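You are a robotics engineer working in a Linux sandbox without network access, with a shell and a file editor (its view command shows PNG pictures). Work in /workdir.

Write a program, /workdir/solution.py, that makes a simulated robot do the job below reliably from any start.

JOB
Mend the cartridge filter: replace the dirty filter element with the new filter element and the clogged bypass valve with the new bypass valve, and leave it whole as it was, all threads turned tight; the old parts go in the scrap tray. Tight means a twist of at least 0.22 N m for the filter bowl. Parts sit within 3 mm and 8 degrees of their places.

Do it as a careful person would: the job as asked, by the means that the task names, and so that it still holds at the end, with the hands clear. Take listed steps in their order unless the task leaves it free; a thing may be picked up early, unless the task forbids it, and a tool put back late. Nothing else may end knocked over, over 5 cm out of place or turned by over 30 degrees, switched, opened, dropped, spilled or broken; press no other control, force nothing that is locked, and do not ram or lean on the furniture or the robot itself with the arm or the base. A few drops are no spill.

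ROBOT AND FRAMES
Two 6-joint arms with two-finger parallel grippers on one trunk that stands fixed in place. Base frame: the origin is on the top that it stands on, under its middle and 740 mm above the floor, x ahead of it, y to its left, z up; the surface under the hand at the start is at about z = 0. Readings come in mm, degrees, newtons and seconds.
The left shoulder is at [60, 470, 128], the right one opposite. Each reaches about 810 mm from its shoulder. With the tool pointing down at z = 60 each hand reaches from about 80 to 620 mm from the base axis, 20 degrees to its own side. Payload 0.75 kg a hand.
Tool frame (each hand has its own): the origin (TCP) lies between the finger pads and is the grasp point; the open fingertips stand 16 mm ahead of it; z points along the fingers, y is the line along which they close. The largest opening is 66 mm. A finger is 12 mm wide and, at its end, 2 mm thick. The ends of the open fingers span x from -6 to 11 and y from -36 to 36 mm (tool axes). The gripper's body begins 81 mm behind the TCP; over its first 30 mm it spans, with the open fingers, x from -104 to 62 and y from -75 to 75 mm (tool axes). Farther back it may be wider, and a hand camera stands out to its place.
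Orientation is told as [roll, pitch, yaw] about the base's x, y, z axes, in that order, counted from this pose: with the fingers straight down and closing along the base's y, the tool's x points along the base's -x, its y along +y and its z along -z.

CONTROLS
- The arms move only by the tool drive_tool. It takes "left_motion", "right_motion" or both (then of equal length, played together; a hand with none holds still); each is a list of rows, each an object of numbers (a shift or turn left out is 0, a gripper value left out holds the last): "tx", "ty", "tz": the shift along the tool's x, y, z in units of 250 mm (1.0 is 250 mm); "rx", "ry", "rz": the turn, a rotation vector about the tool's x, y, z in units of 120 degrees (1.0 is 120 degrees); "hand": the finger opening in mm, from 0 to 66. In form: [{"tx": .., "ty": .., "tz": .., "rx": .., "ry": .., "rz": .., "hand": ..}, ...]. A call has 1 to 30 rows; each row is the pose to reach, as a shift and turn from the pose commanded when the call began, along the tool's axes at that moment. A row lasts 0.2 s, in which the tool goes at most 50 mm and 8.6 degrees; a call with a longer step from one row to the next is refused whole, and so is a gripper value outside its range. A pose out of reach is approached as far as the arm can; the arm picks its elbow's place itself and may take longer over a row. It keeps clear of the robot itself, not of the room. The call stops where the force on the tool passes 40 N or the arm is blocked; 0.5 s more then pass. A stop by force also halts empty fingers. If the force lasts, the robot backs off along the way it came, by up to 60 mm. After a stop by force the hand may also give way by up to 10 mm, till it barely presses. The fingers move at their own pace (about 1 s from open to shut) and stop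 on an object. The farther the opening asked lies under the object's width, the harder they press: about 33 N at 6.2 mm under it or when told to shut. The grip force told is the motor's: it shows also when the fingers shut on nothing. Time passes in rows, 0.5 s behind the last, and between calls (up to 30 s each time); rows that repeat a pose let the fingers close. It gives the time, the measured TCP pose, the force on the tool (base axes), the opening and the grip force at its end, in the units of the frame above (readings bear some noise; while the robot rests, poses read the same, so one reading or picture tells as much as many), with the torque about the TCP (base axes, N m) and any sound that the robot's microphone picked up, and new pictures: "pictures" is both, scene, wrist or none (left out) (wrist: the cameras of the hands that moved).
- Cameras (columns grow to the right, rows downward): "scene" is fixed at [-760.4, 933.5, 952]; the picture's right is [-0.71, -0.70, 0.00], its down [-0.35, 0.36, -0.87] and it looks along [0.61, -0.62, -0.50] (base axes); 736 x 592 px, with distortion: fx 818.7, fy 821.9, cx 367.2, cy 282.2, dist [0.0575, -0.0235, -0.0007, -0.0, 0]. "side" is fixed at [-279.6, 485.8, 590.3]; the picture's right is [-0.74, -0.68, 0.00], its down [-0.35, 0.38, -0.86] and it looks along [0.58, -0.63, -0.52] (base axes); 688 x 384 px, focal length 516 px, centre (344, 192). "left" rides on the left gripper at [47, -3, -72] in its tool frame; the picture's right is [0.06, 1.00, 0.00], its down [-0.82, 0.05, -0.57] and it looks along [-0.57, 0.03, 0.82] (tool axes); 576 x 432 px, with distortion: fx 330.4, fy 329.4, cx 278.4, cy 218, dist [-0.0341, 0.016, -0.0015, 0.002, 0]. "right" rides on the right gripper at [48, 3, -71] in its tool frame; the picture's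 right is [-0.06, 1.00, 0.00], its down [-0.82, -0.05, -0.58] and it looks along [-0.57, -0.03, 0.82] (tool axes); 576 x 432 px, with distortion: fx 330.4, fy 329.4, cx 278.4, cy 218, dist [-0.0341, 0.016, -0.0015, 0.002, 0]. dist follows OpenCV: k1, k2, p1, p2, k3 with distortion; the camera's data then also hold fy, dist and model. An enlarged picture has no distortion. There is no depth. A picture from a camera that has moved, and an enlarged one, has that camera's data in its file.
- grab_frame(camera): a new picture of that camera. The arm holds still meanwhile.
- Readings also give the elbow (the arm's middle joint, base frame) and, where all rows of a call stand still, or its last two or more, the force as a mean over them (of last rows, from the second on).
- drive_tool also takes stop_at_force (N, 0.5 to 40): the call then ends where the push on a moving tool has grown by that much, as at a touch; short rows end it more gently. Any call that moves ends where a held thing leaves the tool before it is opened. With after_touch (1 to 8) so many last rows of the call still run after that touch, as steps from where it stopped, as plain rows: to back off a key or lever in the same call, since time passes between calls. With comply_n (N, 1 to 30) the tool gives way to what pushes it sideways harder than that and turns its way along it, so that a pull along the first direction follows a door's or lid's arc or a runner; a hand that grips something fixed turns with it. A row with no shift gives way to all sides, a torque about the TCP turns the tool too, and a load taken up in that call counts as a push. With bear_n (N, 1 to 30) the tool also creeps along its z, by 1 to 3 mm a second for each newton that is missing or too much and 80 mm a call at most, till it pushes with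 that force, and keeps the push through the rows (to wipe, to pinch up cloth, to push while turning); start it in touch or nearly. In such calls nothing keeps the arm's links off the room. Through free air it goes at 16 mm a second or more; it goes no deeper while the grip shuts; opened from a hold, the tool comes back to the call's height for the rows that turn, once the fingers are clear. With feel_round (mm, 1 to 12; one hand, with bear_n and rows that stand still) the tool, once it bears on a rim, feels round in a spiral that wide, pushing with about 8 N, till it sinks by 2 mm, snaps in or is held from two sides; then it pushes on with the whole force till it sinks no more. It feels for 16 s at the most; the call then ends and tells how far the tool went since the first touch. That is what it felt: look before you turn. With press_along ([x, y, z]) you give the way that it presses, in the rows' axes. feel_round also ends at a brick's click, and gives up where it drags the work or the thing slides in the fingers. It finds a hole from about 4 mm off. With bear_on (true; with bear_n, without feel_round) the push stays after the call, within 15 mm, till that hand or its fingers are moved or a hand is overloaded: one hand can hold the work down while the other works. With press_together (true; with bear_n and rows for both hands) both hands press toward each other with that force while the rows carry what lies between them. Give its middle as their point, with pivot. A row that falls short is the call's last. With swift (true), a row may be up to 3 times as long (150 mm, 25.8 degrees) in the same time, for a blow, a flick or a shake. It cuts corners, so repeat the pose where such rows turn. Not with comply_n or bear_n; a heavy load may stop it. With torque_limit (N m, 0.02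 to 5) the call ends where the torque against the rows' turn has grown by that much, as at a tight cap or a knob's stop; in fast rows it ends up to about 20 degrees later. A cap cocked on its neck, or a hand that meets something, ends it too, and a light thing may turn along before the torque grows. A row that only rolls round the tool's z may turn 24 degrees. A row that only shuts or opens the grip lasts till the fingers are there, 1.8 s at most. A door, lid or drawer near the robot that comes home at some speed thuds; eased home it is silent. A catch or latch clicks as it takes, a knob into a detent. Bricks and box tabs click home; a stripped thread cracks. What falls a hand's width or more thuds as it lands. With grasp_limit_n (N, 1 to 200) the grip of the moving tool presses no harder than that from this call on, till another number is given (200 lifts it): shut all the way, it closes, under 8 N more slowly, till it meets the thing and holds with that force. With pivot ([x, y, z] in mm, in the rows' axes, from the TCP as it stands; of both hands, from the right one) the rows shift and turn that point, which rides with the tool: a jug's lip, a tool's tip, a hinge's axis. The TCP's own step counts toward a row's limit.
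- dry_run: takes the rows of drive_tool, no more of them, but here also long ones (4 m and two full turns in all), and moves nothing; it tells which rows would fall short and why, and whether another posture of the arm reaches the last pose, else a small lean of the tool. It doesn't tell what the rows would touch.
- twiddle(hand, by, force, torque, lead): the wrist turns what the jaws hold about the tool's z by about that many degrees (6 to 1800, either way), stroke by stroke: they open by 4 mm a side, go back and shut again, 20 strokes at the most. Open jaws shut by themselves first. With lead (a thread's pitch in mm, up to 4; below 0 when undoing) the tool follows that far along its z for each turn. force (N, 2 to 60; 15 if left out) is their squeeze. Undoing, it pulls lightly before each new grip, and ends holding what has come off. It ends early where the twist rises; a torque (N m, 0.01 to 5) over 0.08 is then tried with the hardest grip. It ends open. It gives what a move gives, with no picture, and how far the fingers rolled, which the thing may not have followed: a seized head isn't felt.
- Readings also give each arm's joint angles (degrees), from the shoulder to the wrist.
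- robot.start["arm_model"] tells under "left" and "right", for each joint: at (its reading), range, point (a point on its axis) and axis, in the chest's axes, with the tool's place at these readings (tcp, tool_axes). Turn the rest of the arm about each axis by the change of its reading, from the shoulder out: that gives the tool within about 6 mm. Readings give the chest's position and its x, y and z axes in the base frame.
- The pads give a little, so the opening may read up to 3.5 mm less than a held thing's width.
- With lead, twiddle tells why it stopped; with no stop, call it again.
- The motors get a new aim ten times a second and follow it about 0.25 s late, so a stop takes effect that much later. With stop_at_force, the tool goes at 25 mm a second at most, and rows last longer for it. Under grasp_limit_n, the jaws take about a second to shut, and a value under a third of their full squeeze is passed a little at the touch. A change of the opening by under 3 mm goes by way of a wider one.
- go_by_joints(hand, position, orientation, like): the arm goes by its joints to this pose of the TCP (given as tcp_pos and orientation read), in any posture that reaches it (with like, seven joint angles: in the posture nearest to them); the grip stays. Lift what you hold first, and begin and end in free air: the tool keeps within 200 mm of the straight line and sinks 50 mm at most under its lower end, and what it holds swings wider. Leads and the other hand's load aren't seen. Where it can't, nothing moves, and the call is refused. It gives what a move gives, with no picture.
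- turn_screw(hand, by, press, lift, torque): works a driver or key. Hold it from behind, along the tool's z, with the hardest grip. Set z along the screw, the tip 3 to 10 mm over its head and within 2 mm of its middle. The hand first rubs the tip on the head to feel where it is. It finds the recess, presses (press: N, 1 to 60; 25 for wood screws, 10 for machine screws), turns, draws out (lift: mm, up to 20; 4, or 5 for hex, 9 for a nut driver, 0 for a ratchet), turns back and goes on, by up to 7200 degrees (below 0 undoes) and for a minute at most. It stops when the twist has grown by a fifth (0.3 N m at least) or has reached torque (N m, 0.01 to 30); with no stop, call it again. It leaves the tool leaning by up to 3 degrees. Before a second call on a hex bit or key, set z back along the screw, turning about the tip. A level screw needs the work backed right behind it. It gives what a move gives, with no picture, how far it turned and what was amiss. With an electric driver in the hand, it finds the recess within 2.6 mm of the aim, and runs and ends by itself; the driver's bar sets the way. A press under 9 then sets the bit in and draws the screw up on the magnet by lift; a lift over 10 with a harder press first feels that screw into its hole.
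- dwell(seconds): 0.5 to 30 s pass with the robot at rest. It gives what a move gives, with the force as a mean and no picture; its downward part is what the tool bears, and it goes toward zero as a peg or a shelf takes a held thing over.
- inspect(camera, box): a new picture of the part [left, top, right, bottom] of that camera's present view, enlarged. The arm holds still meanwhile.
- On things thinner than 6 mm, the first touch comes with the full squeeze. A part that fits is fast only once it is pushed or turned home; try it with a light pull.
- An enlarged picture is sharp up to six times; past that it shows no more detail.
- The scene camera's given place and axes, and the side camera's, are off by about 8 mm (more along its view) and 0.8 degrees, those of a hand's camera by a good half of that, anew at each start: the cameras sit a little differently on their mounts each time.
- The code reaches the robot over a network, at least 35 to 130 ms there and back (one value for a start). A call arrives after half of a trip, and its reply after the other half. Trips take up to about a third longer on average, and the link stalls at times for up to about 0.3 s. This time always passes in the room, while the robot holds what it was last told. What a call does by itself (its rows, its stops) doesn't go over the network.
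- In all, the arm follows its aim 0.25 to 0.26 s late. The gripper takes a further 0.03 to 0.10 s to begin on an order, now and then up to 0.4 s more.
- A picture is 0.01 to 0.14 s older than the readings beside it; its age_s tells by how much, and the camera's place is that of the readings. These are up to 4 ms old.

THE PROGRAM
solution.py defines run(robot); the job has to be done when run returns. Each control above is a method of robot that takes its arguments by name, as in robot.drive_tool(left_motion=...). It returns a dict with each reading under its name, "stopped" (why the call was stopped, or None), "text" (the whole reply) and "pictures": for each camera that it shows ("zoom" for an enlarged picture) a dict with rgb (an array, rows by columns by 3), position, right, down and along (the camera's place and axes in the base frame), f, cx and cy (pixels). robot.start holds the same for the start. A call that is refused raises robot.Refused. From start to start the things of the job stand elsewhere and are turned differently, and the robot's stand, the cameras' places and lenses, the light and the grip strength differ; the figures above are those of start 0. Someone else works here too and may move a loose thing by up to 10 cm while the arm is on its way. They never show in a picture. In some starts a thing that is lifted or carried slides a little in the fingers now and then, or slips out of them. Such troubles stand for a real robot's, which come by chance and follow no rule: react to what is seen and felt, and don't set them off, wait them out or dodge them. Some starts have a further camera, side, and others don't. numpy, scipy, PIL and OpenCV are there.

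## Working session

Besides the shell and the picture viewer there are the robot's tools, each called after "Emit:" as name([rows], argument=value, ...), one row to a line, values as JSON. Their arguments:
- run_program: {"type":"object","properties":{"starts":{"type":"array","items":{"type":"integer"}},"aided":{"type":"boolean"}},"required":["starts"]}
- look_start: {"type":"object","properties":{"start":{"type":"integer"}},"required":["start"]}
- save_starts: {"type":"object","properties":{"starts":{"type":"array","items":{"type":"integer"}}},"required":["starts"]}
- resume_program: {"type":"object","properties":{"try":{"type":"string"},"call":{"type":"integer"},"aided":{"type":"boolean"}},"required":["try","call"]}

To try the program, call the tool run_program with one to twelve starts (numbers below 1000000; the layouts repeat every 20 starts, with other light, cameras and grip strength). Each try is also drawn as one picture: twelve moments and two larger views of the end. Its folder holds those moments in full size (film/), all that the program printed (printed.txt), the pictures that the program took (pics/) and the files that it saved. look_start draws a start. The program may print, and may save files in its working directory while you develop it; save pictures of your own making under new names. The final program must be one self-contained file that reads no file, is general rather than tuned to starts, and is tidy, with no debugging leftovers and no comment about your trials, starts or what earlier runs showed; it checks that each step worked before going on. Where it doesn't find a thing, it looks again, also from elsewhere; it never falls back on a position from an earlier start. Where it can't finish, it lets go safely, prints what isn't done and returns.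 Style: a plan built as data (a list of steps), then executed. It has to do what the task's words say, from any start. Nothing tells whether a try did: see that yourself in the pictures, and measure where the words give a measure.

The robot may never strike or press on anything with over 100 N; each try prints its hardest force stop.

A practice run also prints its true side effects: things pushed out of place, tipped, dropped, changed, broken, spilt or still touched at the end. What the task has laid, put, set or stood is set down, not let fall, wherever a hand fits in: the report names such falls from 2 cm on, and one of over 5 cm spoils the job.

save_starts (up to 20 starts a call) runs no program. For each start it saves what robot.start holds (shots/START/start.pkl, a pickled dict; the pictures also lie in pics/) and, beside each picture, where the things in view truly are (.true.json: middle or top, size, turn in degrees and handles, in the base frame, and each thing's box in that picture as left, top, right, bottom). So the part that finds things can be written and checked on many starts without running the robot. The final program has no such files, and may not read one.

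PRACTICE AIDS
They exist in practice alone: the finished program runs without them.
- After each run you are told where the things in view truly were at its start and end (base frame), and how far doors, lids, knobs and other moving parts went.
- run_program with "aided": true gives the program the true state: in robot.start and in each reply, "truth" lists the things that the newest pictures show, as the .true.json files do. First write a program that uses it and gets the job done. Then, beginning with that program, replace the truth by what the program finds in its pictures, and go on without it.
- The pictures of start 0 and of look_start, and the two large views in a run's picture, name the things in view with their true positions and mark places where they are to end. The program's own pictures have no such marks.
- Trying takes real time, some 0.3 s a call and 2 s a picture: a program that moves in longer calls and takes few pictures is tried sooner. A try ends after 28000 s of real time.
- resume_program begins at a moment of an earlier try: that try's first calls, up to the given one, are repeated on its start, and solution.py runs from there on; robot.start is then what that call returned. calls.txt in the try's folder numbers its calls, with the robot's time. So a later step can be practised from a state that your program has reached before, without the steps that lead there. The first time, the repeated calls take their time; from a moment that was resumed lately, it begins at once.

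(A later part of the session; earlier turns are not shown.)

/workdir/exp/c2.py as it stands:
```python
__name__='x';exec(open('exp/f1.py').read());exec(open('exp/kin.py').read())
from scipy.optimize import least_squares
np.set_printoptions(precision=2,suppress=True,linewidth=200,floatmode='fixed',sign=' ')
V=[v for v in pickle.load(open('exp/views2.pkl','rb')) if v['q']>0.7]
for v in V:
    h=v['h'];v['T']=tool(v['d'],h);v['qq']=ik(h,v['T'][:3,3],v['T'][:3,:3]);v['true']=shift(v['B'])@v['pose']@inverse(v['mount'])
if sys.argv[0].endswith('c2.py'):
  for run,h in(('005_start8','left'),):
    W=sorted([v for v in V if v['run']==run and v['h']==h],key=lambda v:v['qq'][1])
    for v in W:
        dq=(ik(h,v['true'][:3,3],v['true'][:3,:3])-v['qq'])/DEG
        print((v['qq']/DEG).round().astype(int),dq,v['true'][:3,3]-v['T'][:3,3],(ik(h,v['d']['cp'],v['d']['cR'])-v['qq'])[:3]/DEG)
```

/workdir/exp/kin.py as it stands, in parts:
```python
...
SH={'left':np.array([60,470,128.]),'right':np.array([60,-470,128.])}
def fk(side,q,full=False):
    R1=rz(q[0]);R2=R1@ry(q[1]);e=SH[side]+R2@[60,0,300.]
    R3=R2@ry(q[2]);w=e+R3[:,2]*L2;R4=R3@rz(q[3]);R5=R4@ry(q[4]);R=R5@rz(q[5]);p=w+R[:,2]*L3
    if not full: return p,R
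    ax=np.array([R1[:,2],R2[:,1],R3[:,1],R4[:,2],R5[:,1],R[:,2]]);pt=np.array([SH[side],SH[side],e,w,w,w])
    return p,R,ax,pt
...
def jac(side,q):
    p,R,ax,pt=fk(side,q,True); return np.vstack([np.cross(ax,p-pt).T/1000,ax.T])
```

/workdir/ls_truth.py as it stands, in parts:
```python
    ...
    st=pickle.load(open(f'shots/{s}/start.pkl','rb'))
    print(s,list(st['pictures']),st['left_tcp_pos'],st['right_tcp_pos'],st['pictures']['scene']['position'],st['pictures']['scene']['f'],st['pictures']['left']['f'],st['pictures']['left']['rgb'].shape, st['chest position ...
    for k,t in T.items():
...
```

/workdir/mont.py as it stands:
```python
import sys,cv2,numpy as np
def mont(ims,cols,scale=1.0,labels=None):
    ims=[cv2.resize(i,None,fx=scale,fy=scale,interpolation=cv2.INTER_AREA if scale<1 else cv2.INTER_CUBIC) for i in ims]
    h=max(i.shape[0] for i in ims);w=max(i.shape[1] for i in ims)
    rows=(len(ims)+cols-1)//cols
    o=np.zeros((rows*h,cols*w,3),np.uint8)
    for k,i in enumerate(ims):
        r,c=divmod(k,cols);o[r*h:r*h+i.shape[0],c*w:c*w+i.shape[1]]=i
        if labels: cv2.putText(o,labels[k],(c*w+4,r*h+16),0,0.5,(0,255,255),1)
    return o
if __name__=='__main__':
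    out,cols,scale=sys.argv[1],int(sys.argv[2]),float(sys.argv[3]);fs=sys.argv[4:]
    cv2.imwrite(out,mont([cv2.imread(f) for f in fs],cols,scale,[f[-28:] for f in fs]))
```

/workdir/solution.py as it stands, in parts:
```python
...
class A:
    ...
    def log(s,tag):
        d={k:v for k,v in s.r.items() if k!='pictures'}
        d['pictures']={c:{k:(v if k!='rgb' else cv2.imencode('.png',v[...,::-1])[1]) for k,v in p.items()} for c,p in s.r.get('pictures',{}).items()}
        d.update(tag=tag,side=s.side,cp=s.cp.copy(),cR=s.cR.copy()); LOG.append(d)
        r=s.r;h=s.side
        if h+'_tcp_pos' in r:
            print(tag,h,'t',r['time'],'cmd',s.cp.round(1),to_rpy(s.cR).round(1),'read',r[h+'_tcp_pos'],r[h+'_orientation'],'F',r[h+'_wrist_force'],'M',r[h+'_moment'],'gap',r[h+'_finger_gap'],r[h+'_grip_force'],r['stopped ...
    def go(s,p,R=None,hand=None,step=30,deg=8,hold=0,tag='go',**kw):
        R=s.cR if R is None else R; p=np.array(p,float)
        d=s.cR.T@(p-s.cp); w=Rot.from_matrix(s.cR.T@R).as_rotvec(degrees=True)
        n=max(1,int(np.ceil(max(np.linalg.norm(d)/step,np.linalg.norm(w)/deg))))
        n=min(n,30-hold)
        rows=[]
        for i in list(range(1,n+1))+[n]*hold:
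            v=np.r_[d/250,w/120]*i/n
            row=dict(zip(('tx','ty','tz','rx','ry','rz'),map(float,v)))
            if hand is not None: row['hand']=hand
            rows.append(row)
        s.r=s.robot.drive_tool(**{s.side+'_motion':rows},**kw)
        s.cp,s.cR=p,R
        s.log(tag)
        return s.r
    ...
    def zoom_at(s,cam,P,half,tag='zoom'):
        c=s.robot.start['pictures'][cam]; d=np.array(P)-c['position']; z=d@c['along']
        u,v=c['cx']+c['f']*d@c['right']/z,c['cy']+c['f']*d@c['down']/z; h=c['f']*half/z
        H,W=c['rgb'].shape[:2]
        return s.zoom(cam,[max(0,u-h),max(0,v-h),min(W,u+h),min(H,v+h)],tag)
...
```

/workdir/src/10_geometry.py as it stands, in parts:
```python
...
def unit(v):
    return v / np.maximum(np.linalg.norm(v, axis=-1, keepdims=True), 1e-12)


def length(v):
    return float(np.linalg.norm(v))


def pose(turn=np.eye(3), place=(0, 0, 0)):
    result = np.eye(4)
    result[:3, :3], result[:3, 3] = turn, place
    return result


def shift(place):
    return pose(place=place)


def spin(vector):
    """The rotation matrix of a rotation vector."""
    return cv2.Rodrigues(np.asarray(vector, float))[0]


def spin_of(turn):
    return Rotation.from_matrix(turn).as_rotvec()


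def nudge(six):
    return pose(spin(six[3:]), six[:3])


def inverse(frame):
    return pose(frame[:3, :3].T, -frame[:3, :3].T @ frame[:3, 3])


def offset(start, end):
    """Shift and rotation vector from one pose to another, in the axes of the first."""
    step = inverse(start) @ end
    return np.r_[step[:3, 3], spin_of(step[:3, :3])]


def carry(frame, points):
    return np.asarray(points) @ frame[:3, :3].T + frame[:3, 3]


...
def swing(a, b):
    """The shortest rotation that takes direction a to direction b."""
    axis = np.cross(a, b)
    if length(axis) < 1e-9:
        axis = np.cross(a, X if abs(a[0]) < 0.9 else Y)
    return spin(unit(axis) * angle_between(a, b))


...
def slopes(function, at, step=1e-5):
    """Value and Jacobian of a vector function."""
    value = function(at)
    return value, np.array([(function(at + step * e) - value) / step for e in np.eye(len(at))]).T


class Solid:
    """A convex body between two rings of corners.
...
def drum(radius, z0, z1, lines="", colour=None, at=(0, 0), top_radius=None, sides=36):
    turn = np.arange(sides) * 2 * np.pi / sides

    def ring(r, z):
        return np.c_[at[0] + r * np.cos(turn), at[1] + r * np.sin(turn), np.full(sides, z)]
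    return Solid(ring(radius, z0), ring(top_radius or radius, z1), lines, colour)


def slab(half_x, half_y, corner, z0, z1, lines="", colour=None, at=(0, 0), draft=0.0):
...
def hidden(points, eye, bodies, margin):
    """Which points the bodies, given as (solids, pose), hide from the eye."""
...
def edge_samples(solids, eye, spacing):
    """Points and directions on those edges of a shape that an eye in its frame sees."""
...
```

```bash
cd /workdir; export OMP_NUM_THREADS=1; cat > exp/c3.py <<'E'
exec(open('exp/c2.py').read())
def model(h,q,x):
    p,R,ax,pt=fk(h,q,True)
    # gravity levers
    coms=[(pt[1]+pt[2])/2+0.2*(pt[2]-pt[1]),(pt[2]+pt[3])/2,pt[3]+R[:,2]*80];m=[.8,.75,.7]
    g=np.zeros(6)
    for j,first in((1,0),(2,1),(3,2),(4,2)):
        g[j]=sum(m[k]*9.81e-3*ax[j]@np.cross(coms[k]-pt[j],-Z) for k in range(first,3))
    p,R=fk(h,q+(x[:6]+np.r_[0,x[15:19],0]*g+x[22:28]*(q-[0,.2,1.3,0,1.6,0]))*DEG)
    return shift(SH[h]+x[6:9])@pose(spin(np.r_[x[19:21],0]*DEG))@shift(-SH[h])@pose(R,p)@nudge(np.r_[x[9:12],x[12:15]*DEG])
base=np.r_[[10]*6,[15]*3,[1e-3]*19]
def var(**k):
    s=base.copy()
    for n,(a,b,v) in dict(tool=(9,12,2),trot=(12,15,.3),flex=(15,19,1),tilt=(19,21,2),scale=(21,22,1),gain=(22,28,1)).items():
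        if k.get(n): s[a:b]=v
    return s
for name,sg in(('base',var(tool=1,trot=1,scale=1)),('flex',var(tool=1,trot=1,scale=1,flex=1)),('tilt',var(tool=1,trot=1,scale=1,tilt=1)),('all',var(tool=1,trot=1,scale=1,tilt=1,flex=1,gain=1))):
  print(name);A=[]
  for run in sorted({v['run'] for v in V}):
   for h in('left','right'):
    W=[v for v in V if v['run']==run and v['h']==h]
    if len(W)<20 and name!='flex': continue
    def err(x): return [offset(shift(v['B']+v['pose'][:3,3]*x[21]/100)@v['pose'],model(h,v['qq'],x)@v['mount']) for v in W]
    Ls=[np.linalg.cholesky(np.linalg.inv(np.linalg.inv(v['H'])+np.diag(np.array([.15,.15,.15,.04*DEG,.04*DEG,.04*DEG])**2))).T for v in W]
    r=least_squares(lambda x:np.r_[np.ravel([L@e for L,e in zip(Ls,err(x*sg))]),x],np.zeros(28),loss='soft_l1',max_nfev=25);x=r.x*sg
    E=np.array([np.r_[(T:=shift(v['pose'][:3,3]*x[21]/100)@v['true'])[:3,3]-(M:=model(h,v['qq'],x))[:3,3],spin_of(T[:3,:3]@M[:3,:3].T)/DEG] for v in W])
    print(' ',run[-2:],h[0],len(W),'chi',np.sqrt(np.mean(r.fun**2)).round(2),'res',E.std(0),*([] if name in('base','tilt') else ['\n      ',x[sg>.01]]))
E
python3 exp/c3.py
```

```text
base
  16 r 33 chi 0.76 res [ 0.21  0.24  0.31  0.07  0.08  0.04]
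  t2 r 35 chi 1.72 res [ 0.40  0.36  0.72  0.15  0.07  0.06]
  t7 l 35 chi 2.18 res [ 0.22  0.60  0.96  0.30  0.14  0.06]
  t8 l 31 chi 0.92 res [ 0.21  0.24  0.38  0.06  0.04  0.04]
flex
  16 l 11 chi 1.85 res [ 0.51  0.60  0.87  0.05  0.17  0.07] 
       [ -1.09   0.59   0.22   5.86   0.98  -6.56  -0.81 -10.06  -1.73  -0.14  -0.15   1.10   0.18  -0.05  -0.00  -0.05   0.10   0.20  -0.29  -1.30]
  16 r 33 chi 0.69 res [ 0.20  0.25  0.30  0.06  0.06  0.05] 
       [ 1.06  0.06  0.02 -3.59  0.04  0.40 -0.08  4.10  0.84  0.08  0.07  1.03  0.07  0.05  0.00 -0.00 -0.03  0.43  0.36 -0.43]
  t2 l 8 chi 1.59 res [ 0.54  0.47  0.59  0.03  0.23  0.11] 
       [ -2.37  -0.39   1.45   9.21  -0.50  -3.47  -2.96 -14.49  -3.08   0.50   0.18  -0.39   0.13   0.08  -0.00  -0.02  -0.01   0.68   0.29  -0.41]
  t2 r 35 chi 1.64 res [ 0.35  0.36  0.71  0.13  0.05  0.06] 
       [ 0.27 -0.29 -0.37 -0.13 -0.68 -0.78 -1.46 -0.12  1.01 -0.40 -0.13  2.37  0.10  0.27 -0.00 -0.00  0.08  0.74  0.40 -0.65]
  t7 l 35 chi 2.16 res [ 0.21  0.60  0.94  0.30  0.14  0.06] 
       [ 0.37  0.31 -0.42 -1.38  0.07  2.78 -2.93  2.40 -0.63  0.13 -0.09  0.41  0.06  0.05  0.00 -0.01 -0.07 -0.15  0.13 -0.40]
  t7 r 12 chi 1.56 res [ 0.29  0.77  0.58  0.20  0.06  0.11] 
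       [-0.66 -1.01 -2.29  1.80 -2.49  4.02 -9.17  0.54  0.81  0.13  0.03  1.23 -0.12 -0.15  0.00  0.11  0.76  0.35 -0.55 -0.58]
  t8 l 31 chi 0.91 res [ 0.22  0.24  0.38  0.06  0.04  0.04] 
       [ 0.95 -0.41  0.81 -3.40 -1.80  0.94 -3.69  3.32  1.20 -0.09  0.03  0.32  0.01 -0.01  0.00 -0.01 -0.15  0.03  0.03 -0.34]
  t8 r 13 chi 0.53 res [ 0.12  0.14  0.21  0.03  0.05  0.03] 
       [ 1.84  0.58 -0.11 -6.28 -0.10 -1.23 -4.17  5.62  0.05 -0.04  0.03  0.93  0.05 -0.09 -0.00 -0.01 -0.02 -0.10 -0.13 -0.62]
tilt
  16 r 33 chi 0.65 res [ 0.17  0.24  0.30  0.05  0.05  0.04]
  t2 r 35 chi 0.94 res [ 0.18  0.25  0.41  0.09  0.04  0.04]
  t7 l 35 chi 2.15 res [ 0.17  0.60  0.96  0.30  0.14  0.06]
  t8 l 31 chi 0.62 res [ 0.16  0.22  0.20  0.06  0.04  0.04]
all
  16 r 33 chi 0.62 res [ 0.16  0.24  0.28  0.05  0.05  0.04] 
       [ 1.12 -0.48  0.29 -3.65  0.02  0.36 -0.72  3.49  0.62  0.20  0.08 -0.29  0.07  0.02  0.00  0.04 -0.16 -0.29  0.25 -0.47  0.31 -0.35 -0.07 -0.22  0.10 -0.08  0.08  0.01]
  t2 r 35 chi 0.91 res [ 0.17  0.24  0.40  0.09  0.04  0.05] 
       [ 0.19 -0.24 -0.33 -0.49 -0.64 -0.91 -4.24 -0.49  1.31  0.11  0.08  0.55  0.12  0.18 -0.00 -0.04 -0.07 -0.27  0.35 -0.23  0.69 -0.25  0.01  0.31  0.23 -0.10  0.19  0.02]
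  t7 l 35 chi 2.03 res [ 0.16  0.60  0.90  0.29  0.14  0.06] 
       [ 0.25  0.84 -0.48 -1.49 -0.03  2.76 -2.66  2.64 -0.83 -0.01 -0.08  0.27  0.06  0.06  0.00 -0.09 -0.03 -0.08  0.25  0.02 -0.15 -0.56 -0.13  0.31 -0.08 -0.02  0.06 -0.02]
  t8 l 31 chi 0.6 res [ 0.16  0.19  0.20  0.06  0.04  0.04] 
       [ 1.08 -0.47  0.18 -3.25 -1.75  0.99 -4.86  3.28  2.26  0.12 -0.16  0.76 -0.04 -0.01  0.00  0.02 -0.01  0.02  0.09 -0.07  0.22 -0.10  0.06  0.02  0.18  0.03  0.08 -0.02]
```

```bash
cd /workdir; export OMP_NUM_THREADS=1; cat > exp/c4.py <<'E'
exec(open('exp/c3.py').read().split("for name,sg")[0])
sg=var(tool=1,trot=1,scale=1,tilt=1)
for run,h in(('005_start7','left'),('005_start2','right'),('005_start16','left'),('005_start7','right')):
    W=[v for v in V if v['run']==run and v['h']==h]
    def err(x): return [offset(shift(v['B']+v['pose'][:3,3]*x[21]/100)@v['pose'],model(h,v['qq'],x)@v['mount']) for v in W]
    Ls=[np.linalg.cholesky(np.linalg.inv(np.linalg.inv(v['H'])+np.diag(np.array([.15,.15,.15,.04*DEG,.04*DEG,.04*DEG])**2))).T for v in W]
    r=least_squares(lambda x:np.r_[np.ravel([L@e for L,e in zip(Ls,err(x*sg))]),x],np.zeros(28),max_nfev=25);x=r.x*sg
    rows=[]
    for v in W:
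        T=shift(v['pose'][:3,3]*x[21]/100)@v['true'];M=model(h,v['qq'],x)
        e=np.r_[(T[:3,3]-M[:3,3])/1000,spin_of(T[:3,:3]@M[:3,:3].T)]
        dq=np.linalg.solve(jac(h,v['qq']+x[:6]*DEG),e)/DEG
        p,R,ax,pt=fk(h,v['qq']+x[:6]*DEG,True)
        rows.append(np.r_[ax[3]@np.cross(R@[-5,0,80],-Z),dq[3],ax[4]@np.cross(R@[-5,0,80],-Z),dq[4],dq])
    rows=np.array(rows);print(run,h,'std',rows[:,4:].std(0))
    for a in(0,2):
        o=rows[rows[:,a].argsort()];print('  ',' '.join(f'{g:.0f}:{d:.2f}' for g,d in o[:,a:a+2]))
E
python3 exp/c4.py
```

```text
005_start7 left std [ 0.14  2.91  5.65  0.43  2.92  0.69]
   -25:0.01 -25:0.14 -10:0.14 -8:0.01 -7:-0.04 -7:0.01 -6:0.06 -6:-0.03 -5:-0.07 -4:0.00 -3:-0.05 -2:-0.01 -1:-0.01 -1:-0.08 -1:0.03 1:-0.03 2:-0.04 3:0.03 4:0.02 5:0.07 5:-0.04 6:-2.30 6:-0.05 16:0.05 17:-0.04 19:0.89 23:0.53 27:0.08 30:-0.04 32:0.02 32:0.02 32:0.03 37:0.05 38:-0.00 39:-0.04
   -31:-0.08 -28:-0.13 -25:0.13 -17:-0.19 -17:0.07 -15:17.48 -13:-0.09 -13:-0.09 -13:0.16 -13:0.19 -11:0.02 -5:0.30 -5:0.61 -4:-0.17 -4:0.26 -4:-0.13 -4:-0.04 -2:-0.13 0:-0.08 1:0.04 1:0.24 1:-0.20 3:-0.17 3:-0.16 4:-0.10 6:-0.13 7:-0.11 7:-0.03 10:-0.06 10:-0.17 10:-0.06 12:-0.19 17:-0.06 23:-0.12 27:0.17
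005_start2 right std [ 0.04  0.11  0.16  0.07  0.12  0.07]
   -35:0.01 -29:-0.22 -23:-0.07 -22:0.00 -22:-0.08 -20:-0.05 -19:0.18 -19:0.01 -18:-0.03 -16:-0.04 -16:-0.04 -15:0.02 -15:-0.05 -14:-0.09 -6:0.08 -6:-0.03 -4:0.03 -2:0.01 -1:-0.07 0:-0.02 1:0.02 3:-0.00 3:0.06 4:-0.03 4:0.10 5:-0.02 11:0.04 13:0.08 15:-0.06 17:-0.00 19:0.02 22:-0.05 24:-0.03 30:-0.04 30:-0.02
   -17:-0.00 -14:-0.08 -8:-0.14 -5:0.02 -4:-0.01 -4:-0.07 -3:0.14 -1:-0.07 -0:-0.33 -0:-0.23 1:0.06 1:0.06 1:0.03 2:-0.05 3:0.08 7:0.07 8:-0.28 9:0.01 13:0.07 14:0.16 15:-0.11 15:0.31 18:-0.05 20:0.01 20:0.00 21:0.18 21:0.05 22:0.15 24:-0.01 25:-0.03 26:-0.06 26:-0.03 27:-0.06 30:0.06 33:0.02
005_start16 left std [ 0.10  0.20  0.31  0.13  0.21  0.04]
   -32:0.01 -18:0.07 -17:-0.01 -12:0.09 -4:-0.01 -1:-0.15 4:-0.40 21:-0.05 22:0.04 23:0.02 28:0.08
   -3:-0.35 -2:0.06 0:0.01 4:0.10 5:0.54 7:-0.01 10:0.01 11:-0.05 19:-0.18 25:0.14 27:-0.05
005_start7 right std [ 0.09  0.29  0.37  0.17  0.25  0.22]
   -32:-0.14 -20:-0.10 -18:0.30 -17:0.22 -16:0.09 -13:-0.31 -6:0.06 -3:0.21 -2:0.09 1:-0.04 2:-0.05 27:-0.12
   2:-0.16 5:-0.04 5:0.11 7:0.47 11:-0.12 23:0.28 24:0.03 26:-0.26 31:-0.07 31:0.11 32:-0.44 37:0.32
```

```bash
cd /workdir
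cat > src/20_shapes.py <<'E'
# ---------------------------------------------------------------------------
# Shapes
# ---------------------------------------------------------------------------

OPEN = 66.0
CORNERS = list(itertools.product((1, -1), (1, -1)))

HEAD = [slab(62, 52, 6, 0, 6, "o", "red"), slab(41.1, 41.1, 7, 6, 26, "t", "pale"),
        *[drum(6.3, 6, 7, "t", at=(53.1 * a, 43.1 * b), sides=20) for a, b in CORNERS],
        *[drum(4.4, 7, 11, at=(53.1 * a, 43.1 * b), sides=8) for a, b in CORNERS],
        *[slab(9, 7, 1, 9, 23, at=(-50, 20 * a)) for a in (1, -1)]]
BOWL = [drum(38, 0, 10, "o"), drum(35, 10, 86, top_radius=33), drum(31.3, 86, 87, "t", top_radius=31.2),
        drum(20.8, 87, 104, sides=6)]


def finger_wedges(gap, depth, lines=""):
    """Both fingers in the tool frame, from their tips back over the given depth."""
    def ring(back, side):
        x0, x1 = -1.66 - 0.316 * back, 8.33 + 0.218 * back
        y0, y1 = gap / 2 + 0.077 * back, gap / 2 + 1.64 + 0.375 * back
        return [(x, side * y, 15.74 - back) for x, y in ((x0, y0), (x1, y0), (x1, y1), (x0, y1))][::side]
    return [Solid(ring(depth, side), ring(0, side), lines) for side in (1, -1)]


def finger_shape(gap):
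    knuckles = [slab(24, 19, 4, -81, -34, at=(1, side * (gap / 2 + 21))) for side in (1, -1)]
    return finger_wedges(gap, 40, "o") + finger_wedges(gap, 75) + knuckles


E
cat > src/30_vision.py <<'E'
# ---------------------------------------------------------------------------
# Pictures, and fitting a shape's edges to them
# ---------------------------------------------------------------------------

class View:
    """A picture without distortion, its camera's pose, and what of the robot blocks it."""

    def __init__(self, picture):
        rgb = np.ascontiguousarray(picture["rgb"])
        self.f = picture["f"]
        self.centre = cx, cy = np.array([picture["cx"], picture["cy"]]) - 0.5
        if "dist" in picture:
            lens, ideal = (np.array([[self.f, 0, cx], [0, fy, cy], [0, 0, 1]]) for fy in (picture["fy"], self.f))
            rgb = cv2.undistort(rgb, lens, np.array(picture["dist"], float), None, ideal)
        self.rgb = rgb
        self.size = np.array(rgb.shape[1::-1])
        axes = np.c_[picture["right"], picture["down"], picture["along"]]
        self.pose = self.told = pose(Rotation.from_matrix(axes).as_matrix(), picture["position"])
        self.blockers = []

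    @property
    def eye(self):
        return self.pose[:3, 3]

    def project(self, points):
        local = carry(inverse(self.pose), points)
        return self.centre + self.f * local[..., :2] / np.maximum(local[..., 2:], 1)

    def holds(self, pixels, border=5):
        return np.all((pixels > border) & (pixels < self.size - 1 - border), axis=-1)

    def sees(self, points, others=(), margin=1.5):
        return self.holds(self.project(points)) & ~hidden(points, self.eye, [*self.blockers, *others], margin)

    def edges_of(self, solids, frame, others=(), gap_px=3.0):
        """Points on the shape's visible edges, in its own frame, and the edges' normals in the picture."""
        eye = carry(inverse(frame), self.eye)
        points, along = edge_samples(solids, eye, gap_px * max(length(eye), 60) / self.f)
        keep = self.sees(carry(frame, points), others)
        points, along = points[keep], along[keep]
        run = self.project(carry(frame, points + 0.1 * along)) - self.project(carry(frame, points))
        return points, unit(run)[:, ::-1] * (1, -1)

    def nearest_edges(self, pixels, normals, reach):
        """Where the picture has an edge along each normal, and how clear it is (0 to 1)."""
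        steps = np.arange(-reach - 3, reach + 3.01, 0.5)
        line = pixels[:, None] + steps[:, None] * normals[:, None]
        beside = (normals[:, ::-1] * (1, -1))[:, None]
        image = self.rgb.astype(np.float32)
        profile = sum(sample(image, line + k * beside) for k in (-1, 0, 1)) / 3
        slope = np.linalg.norm(gaussian_filter1d(profile, 1.2, axis=1, order=1), axis=2)
        strength = np.minimum(8 * slope / (gaussian_filter1d(profile.max(2), 4, axis=1) + 25), 1)
        strength *= (slope > np.roll(slope, 1, 1)) & (slope >= np.roll(slope, -1, 1)) & (abs(steps) <= reach)
        row = np.arange(len(pixels))
        best = np.clip((strength * np.exp(-(steps / reach) ** 2)).argmax(1), 1, len(steps) - 2)
        before, peak, after = (slope[row, best + k] for k in (-1, 0, 1))
        away = steps[best] + 0.25 * np.clip((after - before) / np.maximum(2 * peak - before - after, 1e-6), -1, 1)
        return pixels + away[:, None] * normals, np.clip((strength[row, best] - 0.15) / 0.85, 0, 1)

    def edge_maps(self, blur):
        """How much each pixel is an edge, for each of eight directions of the normal."""
        image = np.log(cv2.GaussianBlur(self.rgb.astype(np.float32), (0, 0), 1.0) + 20)
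        dx, dy = cv2.Sobel(image, -1, 1, 0), cv2.Sobel(image, -1, 0, 1)
        maps = [np.minimum(np.linalg.norm(dx * float(np.cos(a)) + dy * float(np.sin(a)), axis=2), 1)
                for a in np.arange(8) * np.pi / 8]
        maps = np.array([cv2.GaussianBlur(maps[k] - maps[k - 4], (0, 0), blur) for k in range(8)])
        maps[:, :4] = maps[:, -4:] = maps[:, :, :4] = maps[:, :, -4:] = 0
        return maps

    def edge_support(self, maps, points, normals):
        """Summed edge strength for each row of trial points."""
        direction = np.round(np.arctan2(normals[:, 1], normals[:, 0]) * 8 / np.pi).astype(int) % 8
        pixels = self.project(points).round().astype(int).clip(0, self.size - 1)
        return maps[direction, pixels[..., 1], pixels[..., 0]].sum(-1)


def sample(image, pixels):
    pixels = pixels.astype(np.float32)
    return cv2.remap(image, pixels[..., 0], pixels[..., 1], cv2.INTER_LINEAR, borderMode=cv2.BORDER_REPLICATE)


def lattice(*spans):
    """All combinations of values from -span to span, for (span, step) pairs."""
    axes = [np.arange(-round(span / step), round(span / step) + 1) * step for span, step in spans]
    return np.stack(np.meshgrid(*axes, indexing="ij"), -1).reshape(-1, len(spans))


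def spread(mm, degrees):
    """The covariance of a pose with these standard deviations."""
    return np.diag(np.r_[np.broadcast_to(mm, 3), np.broadcast_to(degrees, 3) * DEG] ** 2)


@dataclass
class Fit:
    """A fitted pose. The edges' misfit at pose @ nudge(x) is gain @ x + misfit."""
    pose: np.ndarray
    matched: float = 0.0
    count: int = 0
    gain: np.ndarray = None
    misfit: np.ndarray = None


def fit_edges(views, solids, expected, covariance, others=(), reaches=(6, 4, 3, 2, 2), start=None):
    """Refine a shape's pose until its edges lie on those of the pictures."""
    result = Fit(expected if start is None else start)
    stiffness = np.linalg.inv(covariance)
    for reach in reaches:
        frame, found = result.pose, []
        for view in views:
            points, normals = view.edges_of(solids, frame, others)
            if len(points):
                pixels, clarity = view.nearest_edges(view.project(carry(frame, points)), normals, reach)
                found.append((clarity, *slopes(
                    lambda x: ((view.project(carry(frame @ nudge(x), points)) - pixels) * normals).sum(1),
                    np.zeros(6))))
        if sum(len(f[0]) for f in found) < 12:
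            return Fit(frame)
        clarity, misfit, gain = map(np.concatenate, zip(*found))
        step = np.zeros(6)
        for _ in range(5):
            weight = np.sqrt(clarity) / (1 + (4 * (misfit + gain @ step) / reach) ** 2) / max(1, reach / 3)
            rows = gain * weight[:, None]
            step = -np.linalg.solve(rows.T @ rows + stiffness,
                                    rows.T @ (weight * misfit) + stiffness @ offset(expected, frame))
        misfit = misfit + gain @ step
        summary = np.linalg.qr(np.c_[rows, weight * misfit], mode="r")[:6]
        result = Fit(frame @ nudge(step), float(np.mean((abs(misfit) < 1) & (clarity > 0.05))), len(misfit),
                     summary[:, :6], summary[:, 6])
    return result


def best_trial(view, solids, frame, trials, others=()):
    """Of many poses near `frame`, the one whose edges the picture supports best."""
    points, normals = view.edges_of(solids, frame, others, gap_px=6)
    placed = points @ trials[:, :3, :3].transpose(0, 2, 1) + trials[:, None, :3, 3]
    return trials[view.edge_support(view.edge_maps(2.5), placed, normals).argmax()]


def turned_about(place, vectors):
    """Poses that turn about a place by each of the rotation vectors."""
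    frames = np.tile(np.eye(4), (len(vectors), 1, 1))
    frames[:, :3, :3] = Rotation.from_rotvec(vectors).as_matrix()
    return shift(place) @ frames @ shift(-place)


E
cat > src/40_arm.py <<'E'
# ---------------------------------------------------------------------------
# The arms. All poses outside Linkage are in the filter's frame: its origin is
# on the bench under the filter's axis.
# ---------------------------------------------------------------------------

SIDES = ("left", "right")
POINTING_DOWN = np.diag([-1.0, 1.0, -1.0])


class Trouble(Exception):
    """A step did not work out."""


class Linkage:
    """An arm as its motors know it: waist, shoulder, elbow, forearm roll, wrist pitch, wrist roll."""

    def __init__(self, model, chest):
        points = np.array(model["point"]) + chest
        tool = pose(np.array(model["tool_axes"]).T, model["tcp"] + chest)
        self.shoulder = points[1]
        self.upper, self.fore = length(points[3] - points[1]), length(points[5] - points[3])
        self.hand = length(tool[:3, 3] - points[5])
        self.low = np.array([-170, -85, 18, -100, 12, -170]) * DEG
        self.high = np.array([170, 78, 160, 100, 123, 170]) * DEG

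    def chain(self, q):
        """Elbow, wrist and tool pose."""
        turn = spin(Z * q[0]) @ spin(Y * q[1])
        elbow = self.shoulder + turn[:, 2] * self.upper
        turn = turn @ spin(Y * q[2])
        wrist = elbow + turn[:, 2] * self.fore
        turn = turn @ spin(Z * q[3]) @ spin(Y * q[4]) @ spin(Z * q[5])
        return elbow, wrist, pose(turn, wrist + turn[:, 2] * self.hand)

    def tool(self, q):
        return self.chain(q)[2]

    def joints(self, tool):
        """Joint angles for a pose; out of reach, the elbow comes out straight."""
        wrist = tool[:3, 3] - tool[:3, 2] * self.hand - self.shoulder
        cosine = (wrist @ wrist - self.upper ** 2 - self.fore ** 2) / (2 * self.upper * self.fore)
        elbow = np.arccos(np.clip(cosine, -1, 1))
        waist = np.arctan2(wrist[1], wrist[0])
        shoulder = (np.arctan2(np.hypot(*wrist[:2]), wrist[2])
                    - np.arctan2(self.fore * np.sin(elbow), self.upper + self.fore * np.cos(elbow)))
        rest = (spin(Z * waist) @ spin(Y * (shoulder + elbow))).T @ tool[:3, :3]
        return np.array([waist, shoulder, elbow, np.arctan2(rest[1, 2], rest[0, 2]),
                         np.arccos(np.clip(rest[2, 2], -1, 1)), np.arctan2(rest[2, 1], -rest[2, 0])])

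    def allows(self, q):
        return bool(np.all((q > self.low) & (q < self.high)))


def told_tool(reading, side):
    turn = Rotation.from_euler("xyz", reading[f"{side}_orientation"], degrees=True).as_matrix()
    return pose(turn @ POINTING_DOWN, reading[f"{side}_tcp_pos"])


class Calibration:
    """Where one arm's hand and camera truly are, learnt from pictures of the fingers and the filter.

    The unknowns: six joint offsets, the shoulder's pose, and the camera's seat on the hand.
    """

    DOUBT = np.r_[np.array([0.1, 1, 1, 5, 2.5, 5]) * DEG, 25, 25, 4, np.array([0.5, 0.5, 4]) * DEG,
                  5, 5, 5, np.full(3, 0.4 * DEG)]
    SCATTER = spread(0.3, 0.08)

    def __init__(self, linkage, told_mount):
        self.linkage, self.told_mount = linkage, told_mount
        self.stand = np.eye(4)
        self.values = np.zeros(len(self.DOUBT))
        self.covariance = np.diag(self.DOUBT ** 2)
        self.sightings = []

    def base(self, values):
        shoulder = self.linkage.shoulder
        return self.stand @ shift(shoulder) @ nudge(values[6:12]) @ shift(-shoulder)

    def mount(self, values):
        return self.told_mount @ nudge(values[12:])

    def camera(self, q, values):
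        return self.base(values) @ self.linkage.tool(q + values[:6]) @ self.mount(values)

    def tool(self, q):
        return self.base(self.values) @ self.linkage.tool(q + self.values[:6])

    def joints(self, tool):
        return self.linkage.joints(inverse(self.base(self.values)) @ tool) - self.values[:6]

    def doubt(self, q):
        """The covariance of the filter's pose as the camera would see it at these joints."""
        camera = self.camera(q, self.values)
        _, gain = slopes(lambda v: offset(np.eye(4), camera @ inverse(self.camera(q, v))), self.values)
        return gain @ self.covariance @ gain.T + self.SCATTER

    def learn(self, camera, view, fit):
        """Add a sighting. camera(values) is the camera's pose in the frame of the thing seen."""
        damping = np.linalg.inv(np.linalg.cholesky(np.eye(6) + fit.gain @ self.SCATTER @ fit.gain.T))
        seen = inverse(view.pose) @ fit.pose
        self.sightings.append(lambda v: damping @ (fit.gain @ offset(seen, inverse(camera(v))) + fit.misfit))
        for _ in range(3):
            normal, pull = np.diag(self.DOUBT ** -2), self.values / self.DOUBT ** 2
            for sighting in self.sightings:
                misfit, gain = slopes(sighting, self.values)
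                weight = 1 if sighting is self.sightings[-1] else 1 / (1 + misfit @ misfit / 25)
                normal, pull = normal + weight * gain.T @ gain, pull + weight * gain.T @ misfit
            self.covariance = np.linalg.inv(normal)
            self.values = self.values - self.covariance @ pull


class Link:
    """The robot, and its newest readings."""

    def __init__(self, robot):
        self.robot, self.reading = robot, dict(robot.start)

    def call(self, control, **arguments):
        try:
            reply = getattr(self.robot, control)(**arguments)
        except self.robot.Refused as refusal:
            raise Trouble(f"{control} was refused: {refusal}") from refusal
        self.reading.update(reply)
        return reply


class Arm:
    """Moves one hand along straight lines to true poses, making up for the joints' friction."""

    DEAD_BAND = np.array([0.15, 0.6, 0.5, 0.15, 0.2, 0.2]) * DEG
    SAG = np.array([0, 0.5, 0, 0, 0, 0]) * DEG

    def __init__(self, link, side):
        start = link.robot.start
        self.link, self.side = link, side
        self.linkage = Linkage(start["arm_model"][side], np.array(start["chest position"]))
        self.model = Calibration(self.linkage, inverse(told_tool(start, side)) @ View(start["pictures"][side]).told)
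        self.lead = np.zeros(6)

    def read(self, name):
        return np.array(self.link.reading[f"{self.side}_{name}"])

    @property
    def q(self):
        return self.linkage.joints(told_tool(self.link.reading, self.side))

    @property
    def tool(self):
        return self.model.tool(self.q)

    @property
    def gap(self):
        return float(self.read("finger_gap"))

    def reaches(self, tool):
        return self.linkage.allows(self.model.joints(tool))

    def line(self, start, end, stride):
        """Joint angles along a straight line; the wrist rolls the way that its range allows."""
        first, last = self.model.joints(start), self.model.joints(end)
        lean = spin_of(swing(start[:3, 2], end[:3, 2]))
        count = max(1, int(np.ceil(length(end[:3, 3] - start[:3, 3]) / stride)))
        while True:
            path = [first]
            for share in np.arange(1, count + 1) / count:
                place = start[:3, 3] + share * (end[:3, 3] - start[:3, 3])
                q = self.model.joints(pose(spin(lean * share) @ start[:3, :3], place))
                path.append(np.r_[q[:5], first[5] + share * (last[5] - first[5])])
            tools = [self.linkage.tool(q) for q in path]
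            widest = max(length(offset(a, b)[3:]) for a, b in zip(tools, tools[1:]))
            if widest < 6.5 * DEG or count > 200:
                return path[1:]
            count = int(count * widest / (6.5 * DEG)) + 1

    def follow(self, path, hand=None, **options):
        """Drive through joint angles. Each joint's aim leads it by its dead band, in the way that it turns."""
        for first in range(0, len(path), 30):
            before = previous = self.q
            lead, rows = self.lead, []
            aim = self.linkage.tool(before + lead - self.SAG)
            for q in path[first:first + 30]:
                lead = np.clip(lead + 10 * (q - previous), -self.DEAD_BAND, self.DEAD_BAND)
                step = offset(aim, self.linkage.tool(q + lead - self.SAG)) / np.repeat([250, 120 * DEG], 3)
                rows.append(dict(zip(("tx", "ty", "tz", "rx", "ry", "rz"), step.tolist())))
                previous = q
            if hand is not None:
                rows[0]["hand"] = float(hand)
            reply = self.link.call("drive_tool", **{f"{self.side}_motion": rows}, **options)
            stuck = abs(self.q - before) < 0.1 * DEG
            self.lead = np.clip(lead + stuck * (previous - self.q), -self.DEAD_BAND, self.DEAD_BAND)
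            if reply["stopped"]:
                self.lead = np.zeros(6)
                return reply["stopped"]
        return None

    def move(self, *tools, stride=30.0, **options):
        """Go through the poses in straight lines."""
        corners = [self.tool, *tools]
        path = [q for start, end in zip(corners, tools) for q in self.line(start, end, stride)]
        return self.follow(path + path[-1:], **options)

    def settle(self, tool, across=0.6, height=1.5, tries=5):
        """Correct the hand's pose until it is read within the tolerances."""
        for _ in range(tries):
            miss = tool[:3, 3] - self.tool[:3, 3]
            if length(miss[:2]) < across and abs(miss[2]) < height:
                break
            self.move(tool)

    def grip(self, opening, **options):
        self.link.call("drive_tool", **{f"{self.side}_motion": [{"hand": float(opening)}]}, **options)

    def picture(self):
        """A view from the hand's camera, and the joint angles at which it was taken."""
        view = View(self.link.call("grab_frame", camera=self.side)["pictures"][self.side])
        q = self.linkage.joints(view.told @ inverse(self.model.told_mount))
        view.pose = self.model.camera(q, self.model.values)
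        view.blockers = [(finger_shape(self.gap), self.model.tool(q))]
        return view, q

    def find_fingers(self):
        """Learn the camera's seat on the hand from the fingers' outlines."""
        view, _ = self.picture()
        view.pose, view.blockers = self.model.told_mount, []
        fingers = finger_shape(self.gap)
        start = best_trial(view, fingers, np.eye(4), np.array([shift(s) for s in lattice((14, 1), (14, 1), (16, 2))]))
        fit = fit_edges([view], fingers, start, spread(3, 0.5))
        if fit.matched > 0.7:
            self.model.learn(self.model.mount, view, fit)
        return fit.matched > 0.7


E
cat > exp/dev.py <<'E'
# ---- dev harness: records all replies ----
import pickle,time as _time,traceback,sys
_LOG=[];_TXT=open('dbg.txt','w') if not globals().get('REPLAY') else sys.stdout
np.set_printoptions(precision=1,suppress=True,linewidth=220)
def dbg(*a): print(f'[{len(_LOG)-1}]',*[round(x,2) if isinstance(x,float) else x for x in a],file=_TXT,flush=True)
def _pack(r):
    d={k:v for k,v in r.items() if k!='pictures'}
    d['pictures']={c:{k:(v if k!='rgb' else cv2.imencode('.png',v[...,::-1])[1]) for k,v in p.items()} for c,p in r.get('pictures',{}).items()}
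    return d
class Rec:
    def __init__(s,r): s._r=r;s.start=r.start;s.Refused=r.Refused;_LOG.append(('start',{},_pack(r.start)))
    def __getattr__(s,n):
        def f(**k):
            r=getattr(s._r,n)(**k);_LOG.append((n,k,_pack(r)))
            t=[l for l in r['text'].split('\n') if not l.startswith(('left_','right_','time','chest','left joints','right joints')) and 'of its own' not in l and l]
            if (t and n!='grab_frame') or r['stopped']: dbg('  >>',n,r['stopped'],t)
            return r
        return f
def dump(): pickle.dump(_LOG,open('log.pkl','wb'))
def ps(T): return f'{T[:3,3]} z{(T[:3,2]*57.3)[:2]}'
E
cat > exp/common.py <<'E'
def hand_pose(p,yaw=0,pitch=0,roll=0): return pose(spin(Z*yaw*DEG)@spin(Y*pitch*DEG)@spin(X*roll*DEG)@POINTING_DOWN,p)
def lifted(solids,dz): return [Solid(s.corners[:len(s.corners)//2]+Z*dz,s.corners[len(s.corners)//2:]+Z*dz,s.lines,s.colour) for s in solids]
FILTER=HEAD+lifted(BOWL,26)
def sight(a,shape=FILTER,others=()):
    v,q=a.picture();C=a.model.doubt(q);start=np.eye(4);d=np.sqrt(np.trace(C[:3,:3]))
    if d>4: start=best_trial(v,shape,start,turned_about(v.eye,lattice((11,.6),(11,.6),(9,1.5))*DEG@v.pose[:3,:3].T))
    f=fit_edges([v],shape,np.eye(4),C*4,others,(8,6,4,3,2,2),start)
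    dbg('sight',a.side,'doubt',d,'off',offset(np.eye(4),f.pose)/[1,1,1,DEG,DEG,DEG],f.matched,f.count)
    if f.matched>.6: a.model.learn(lambda x:a.model.camera(q,x),v,f)
    return v
def setup(robot,sides):
    link=Link(robot);arms={s:Arm(link,s) for s in SIDES}
    T={t['name']:t for t in robot.start['truth']};B=np.array(T['filter bowl']['centre'])*[1,1,0]
    for s,a in arms.items():
        a.model.stand=shift(-B);dbg(a.find_fingers())
        a.park=hand_pose(np.array([240,420 if s=='left' else -420,280])-B);a.move(a.park)
    for s in sides:
        a=arms[s];g=1 if s=='left' else -1
        for cam,yaw in(((-60,60,340),0),((-130,-20,280),0),((-20,130,280),-70),((-90,20,240),-20),((-30,-60,270),70),((-70,0,230),20)):
            cam=np.array(cam)*[1,g,1];R=hand_pose([0,0,0],yaw*g)[:3,:3]
            R=swing(R@unit(np.array([-.33,0,1])),unit(Z*20-cam))@R;t=pose(R,cam-R@[47,0,-72])
            if not a.reaches(t): dbg('unreach');continue
            a.move(t);dbg('miss',a.tool[:3,3]-t[:3,3]);sight(a)
        dbg(a.model.values/np.r_[[DEG]*6,1,1,1,[DEG]*3,1,1,1,[DEG]*3])
        if s!=sides[-1]: a.move(a.park)
    return link,arms,B
def zoom_at(link,cam,P,half):
    c=link.robot.start['pictures'][cam]; d=np.array(P)-c['position']; z=d@c['along']
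    u,v=c['cx']+c['f']*d@c['right']/z,c['cy']+c['f']*d@c['down']/z; h=c['f']*half/z
    H,W=c['rgb'].shape[:2]
    return link.call('inspect',camera=cam,box=[int(x) for x in(max(0,u-h),max(0,v-h),min(W,u+h),min(H,v+h))])
def truth(link,B,*w):
    r=link.call('dry_run',left_motion=[{}])
    for t in r['truth']:
        if any(k in t['name'] for k in w): dbg('   T',t['name'],np.array(t['centre'])-B,'yaw',t['yaw'],'tilt',t['tilt'],t['foot_top_z'])
def st(a,tag): dbg(tag,ps(a.tool),'q6',a.q[5]/DEG,'F',a.read('wrist_force'),'Mz',float(a.read('moment')[2]),'gap',a.gap,float(a.read('grip_force')))
E
cat > exp/e3.py <<'E'
def run(robot):
    robot=Rec(robot)
    try:
        link,arms,B=setup(robot,['left']);a=arms['left']
        for z in(170,140,123):
            t=hand_pose([0,0,z],-60);a.move(t,hand=56);st(a,'down');a.settle(t);st(a,'settled')
        a.picture();zoom_at(link,'scene',B+Z*80,90)
        a.grip(0);st(a,'grip');truth(link,B,'bowl')
        for i in range(8):
            r=link.call('twiddle',hand='left',by=-180,force=30,lead=-3,torque=1.0);st(a,'tw');zoom_at(link,'scene',B+Z*80,90);truth(link,B,'bowl')
            if a.gap<38: break
        a.picture()
        a.move(hand_pose([0,0,160],-60),stride=5);st(a,'up');truth(link,B,'bowl')
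        a.move(hand_pose([0,0,225],-60),stride=5);st(a,'up');a.picture();zoom_at(link,'scene',B+Z*80,90);truth(link,B,'bowl','dirty','clog')
    except Exception: dbg(traceback.format_exc())
    finally: dump()
E
cat src/[1-4]*.py exp/dev.py exp/common.py exp/e3.py > solution.py
```

```text
(no output)
```

Emit:
run_program(starts=[7], aided=true)

```text
start 7: the program ran to its end; ended at 208 s after 52 calls; force stops 1, the hardest at 46 N; side effects: none; picture: runs/006_start7/film.png
truly, at the start (base frame, mm): new filter element middle [253.0, -192.0, 31.0], turned -157.0 degrees; new bypass valve middle [209.0, 13.0, 15.0], turned -53.0 degrees; filter bowl middle [315.0, 38.0, 78.0], turned -90.0 degrees; scrap tray top [325.0, 183.0, 4.0], turned -90.0 degrees; tall wing nut middle [254.0, 316.0, 62.0], turned -90.0 degrees; pushrod middle [326.0, 311.0, 39.0], turned -90.0 degrees; scrap tray middle [325.0, 183.0, 15.0], turned -90.0 degrees; pushrod middle [326.0, 351.0, 39.0], turned -90.0 degrees; oil filler cap middle [254.0, 371.0, 30.0], turned -90.0 degrees; pushrod middle [326.0, 391.0, 39.0], turned -90.0 degrees; tall wing nut middle [254.0, 426.0, 62.0], turned -90.0 degrees; long-shafted drive gear middle [322.0, -271.0, 39.0], turned -90.0 degrees; bronze bush middle [258.0, -271.0, 15.0], turned -90.0 degrees; pushrod middle [326.0, 431.0, 39.0], turned -90.0 degrees; cartridge filter leaflet middle [585.0, 63.0, 133.0], turned -87.0 degrees; clear rocker cover middle [450.0, 418.0, 43.0], turned -90.0 degrees
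truly, at the end (base frame, mm): new filter element middle [253.0, -192.0, 31.0], turned -157.0 degrees; new bypass valve middle [209.0, 13.0, 15.0], turned -53.0 degrees; filter bowl middle [315.0, 38.0, 82.0], turned 80.0 degrees; scrap tray top [325.0, 183.0, 4.0], turned -90.0 degrees; scrap tray middle [325.0, 183.0, 15.0], turned -90.0 degrees; bronze bush middle [258.0, -343.0, 15.0], turned -90.0 degrees; black idler gear middle [322.0, -343.0, 31.0], turned -90.0 degrees; cartridge filter leaflet middle [585.0, 63.0, 133.0], turned -87.0 degrees; bronze bush middle [258.0, -271.0, 15.0], turned -90.0 degrees; long-shafted drive gear middle [322.0, -271.0, 39.0], turned -90.0 degrees; tall wing nut middle [254.0, 316.0, 62.0], turned -90.0 degrees; pushrod middle [326.0, 311.0, 39.0], turned -90.0 degrees; pump cover middle [440.0, -447.0, 6.0], turned -90.0 degrees; dowel pin middle [260.0, -660.0, 25.0], turned -90.0 degrees; gear housing middle [440.0, -302.0, 9.0], turned -90.0 degrees; knurled relief cap middle [440.0, -557.0, 19.0], turned -90.0 degrees
```

```bash
cd /workdir; cat $(ls -d runs/* | tail -1)/dbg.txt | cut -c1-400
```

```text
[1] True
[3] True
[5] miss [ 3.  -0.9 -1.2]
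[6] sight left doubt 68.85 off [ 7.8  8.1 -3.4  1.5 -0.6  2.7] 0.98 305
[7] miss [-4.3 -1.9  0.3]
[8] sight left doubt 3.03 off [ 0.7  0.2  1.  -0.1 -0.1 -0.1] 0.96 335
[9] miss [ 0.2  2.2 -2.9]
[10] sight left doubt 1.57 off [-0.1 -1.4  0.5 -0.2 -0.   0. ] 0.92 356
[11] miss [-0.5 -1.5  3.4]
[12] sight left doubt 0.76 off [-0.  -0.1 -0.3 -0.  -0.  -0. ] 0.96 363
[13] miss [ 0.2  0.1 -1. ]
[14] sight left doubt 0.92 off [-0.4  1.1 -0.2  0.1  0.   0. ] 0.97 376
[15] miss [ 1.1  0.3 -3.8]
[16] sight left doubt 0.69 off [-0.1  0.2 -0.1 -0.  -0.  -0. ] 0.92 344
[16] [-0.   0.1 -0.3 -1.4 -0.2  2.3  0.7  4.2  0.6  0.1 -0.1 -0.1  1.   1.9 -3.4  0.7  0.3 -0.3]
[17] down [ -0.4  -1.  173.5] z[ 0.6 -0.6] q6 -2.14 F [-5.7  7.1 -3.5] Mz -0.03 gap 55.9 0.2
[18] settled [ -0.3  -0.4 170.9] z[ 0.1 -0.1] q6 -1.91 F [-4.3  6.2 -0.8] Mz -0.05 gap 55.9 0.1
[19] down [ -0.6   2.1 138.2] z[-0.5  0.6] q6 -2.16 F [0.5 0.2 1.8] Mz -0.01 gap 55.9 0.0
[23] settled [  0.2   0.  141. ] z[-0.1 -0.1] q6 -1.82 F [0.2 0.7 1. ] Mz 0.01 gap 55.9 0.1
[24] down [ -0.3   1.4 129.3] z[ 0.2 -0.1] q6 -1.95 F [ 0.3 -0.4 14.7] Mz 0.01 gap 55.9 0.1
[28]   >> drive_tool stopped in row 2 (left hand): the force on the tool passed its limit at 46 N (the readings are from after the stop); the commanded pose is now the measured one ['stops so far: 1, the hardest at 46 N', 'stopped in row 2 (left hand): the force on the tool passed its limit at 46 N (the readings are from after the stop); the commanded pose is now the measured one']
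[29]   >> drive_tool None ['stops so far: 1, the hardest at 46 N']
[29] settled [  0.4   0.7 129.6] z[ 0.3 -0.4] q6 -3.39 F [-4.   7.4 11.5] Mz 0.22 gap 55.9 0.0
[32]   >> drive_tool None ['stops so far: 1, the hardest at 46 N']
[32] grip [  0.1  -0.3 129.5] z[ 0.4 -0.5] q6 -2.73 F [-4.4  8.  10.7] Mz 0.05 gap 39.1 20.8
[33]   >> dry_run None ['every row is in reach']
[33]    T filter bowl [ 0.  0. 78.] yaw -90.0 tilt 0 [26.0, 130.0]
[34]   >> twiddle None ['stops so far: 1, the hardest at 46 N', 'fingers rolled: -180.0', 'strokes: 5']
[34] tw [  0.6   0.  133.9] z[-0.5  0.1] q6 -104.5 F [ 1.1 -3.2  0.7] Mz -0.02 gap 66.0 0.1
[36]   >> dry_run None ['every row is in reach']
[36]    T filter bowl [ 0.  0. 79.] yaw 87.0 tilt 0 [27.0, 131.0]
[37]   >> twiddle None ['stops so far: 1, the hardest at 46 N', 'fingers rolled: -180.0', 'strokes: 2']
[37] tw [ -1.1  -0.4 131.8] z[ 0.1 -0. ] q6 -111.9 F [ 1.8 -4.6  3. ] Mz 0.0 gap 65.8 0.1
[39]   >> dry_run None ['every row is in reach']
[39]    T filter bowl [ 0.  0. 80.] yaw -93.0 tilt 0 [29.0, 132.0]
[40]   >> twiddle None ['stops so far: 1, the hardest at 46 N', 'fingers rolled: -180.0', 'strokes: 2']
[40] tw [  0.5   0.2 134.2] z[0.1 0.1] q6 -110.63 F [ 2.2 -3.1  1.5] Mz 0.0 gap 59.6 0.1
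[42]   >> dry_run None ['every row is in reach']
[42]    T filter bowl [ 0.  0. 82.] yaw 88.0 tilt 0 [30.0, 133.0]
[43]   >> twiddle the arm has no room for the strokes ['stops so far: 1, the hardest at 46 N', 'fingers rolled: -155.0', 'strokes: 5', 'stopped: the arm has no room for the strokes']
[43] tw [ -0.2  -0.4 137.2] z[-0.5 -0. ] q6 -175.45 F [-1.   1.6  0.5] Mz -0.03 gap 36.3 21.0
[45]   >> dry_run None ['every row is in reach']
[45]    T filter bowl [ 0.  0. 83.] yaw -138.0 tilt 0 [31.0, 134.0]
[47]   >> drive_tool stopped in row 27 (left hand): the held thing left the tool; the commanded pose is now the measured one ['stops so far: 1, the hardest at 46 N', 'stopped in row 27 (left hand): the held thing left the tool; the commanded pose is now the measured one']
[47] up [  0.4   0.1 163.6] z[ 0.3 -0.2] q6 -15.51 F [-0.9  2.6 -0.4] Mz -0.02 gap 0.0 13.8
[48]   >> dry_run None ['every row is in reach']
[48]    T filter bowl [ 0.  0. 82.] yaw 80.0 tilt 0 [30.0, 133.0]
[49]   >> drive_tool None ['stops so far: 1, the hardest at 46 N']
[49] up [  0.2  -1.3 223.3] z[-0.1 -0.3] q6 -2.1 F [-1.3  3.  -0.4] Mz 0.03 gap 0.0 13.7
[52]   >> dry_run None ['every row is in reach']
[52]    T filter bowl [ 0.  0. 82.] yaw 80.0 tilt 0 [30.0, 133.0]
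```

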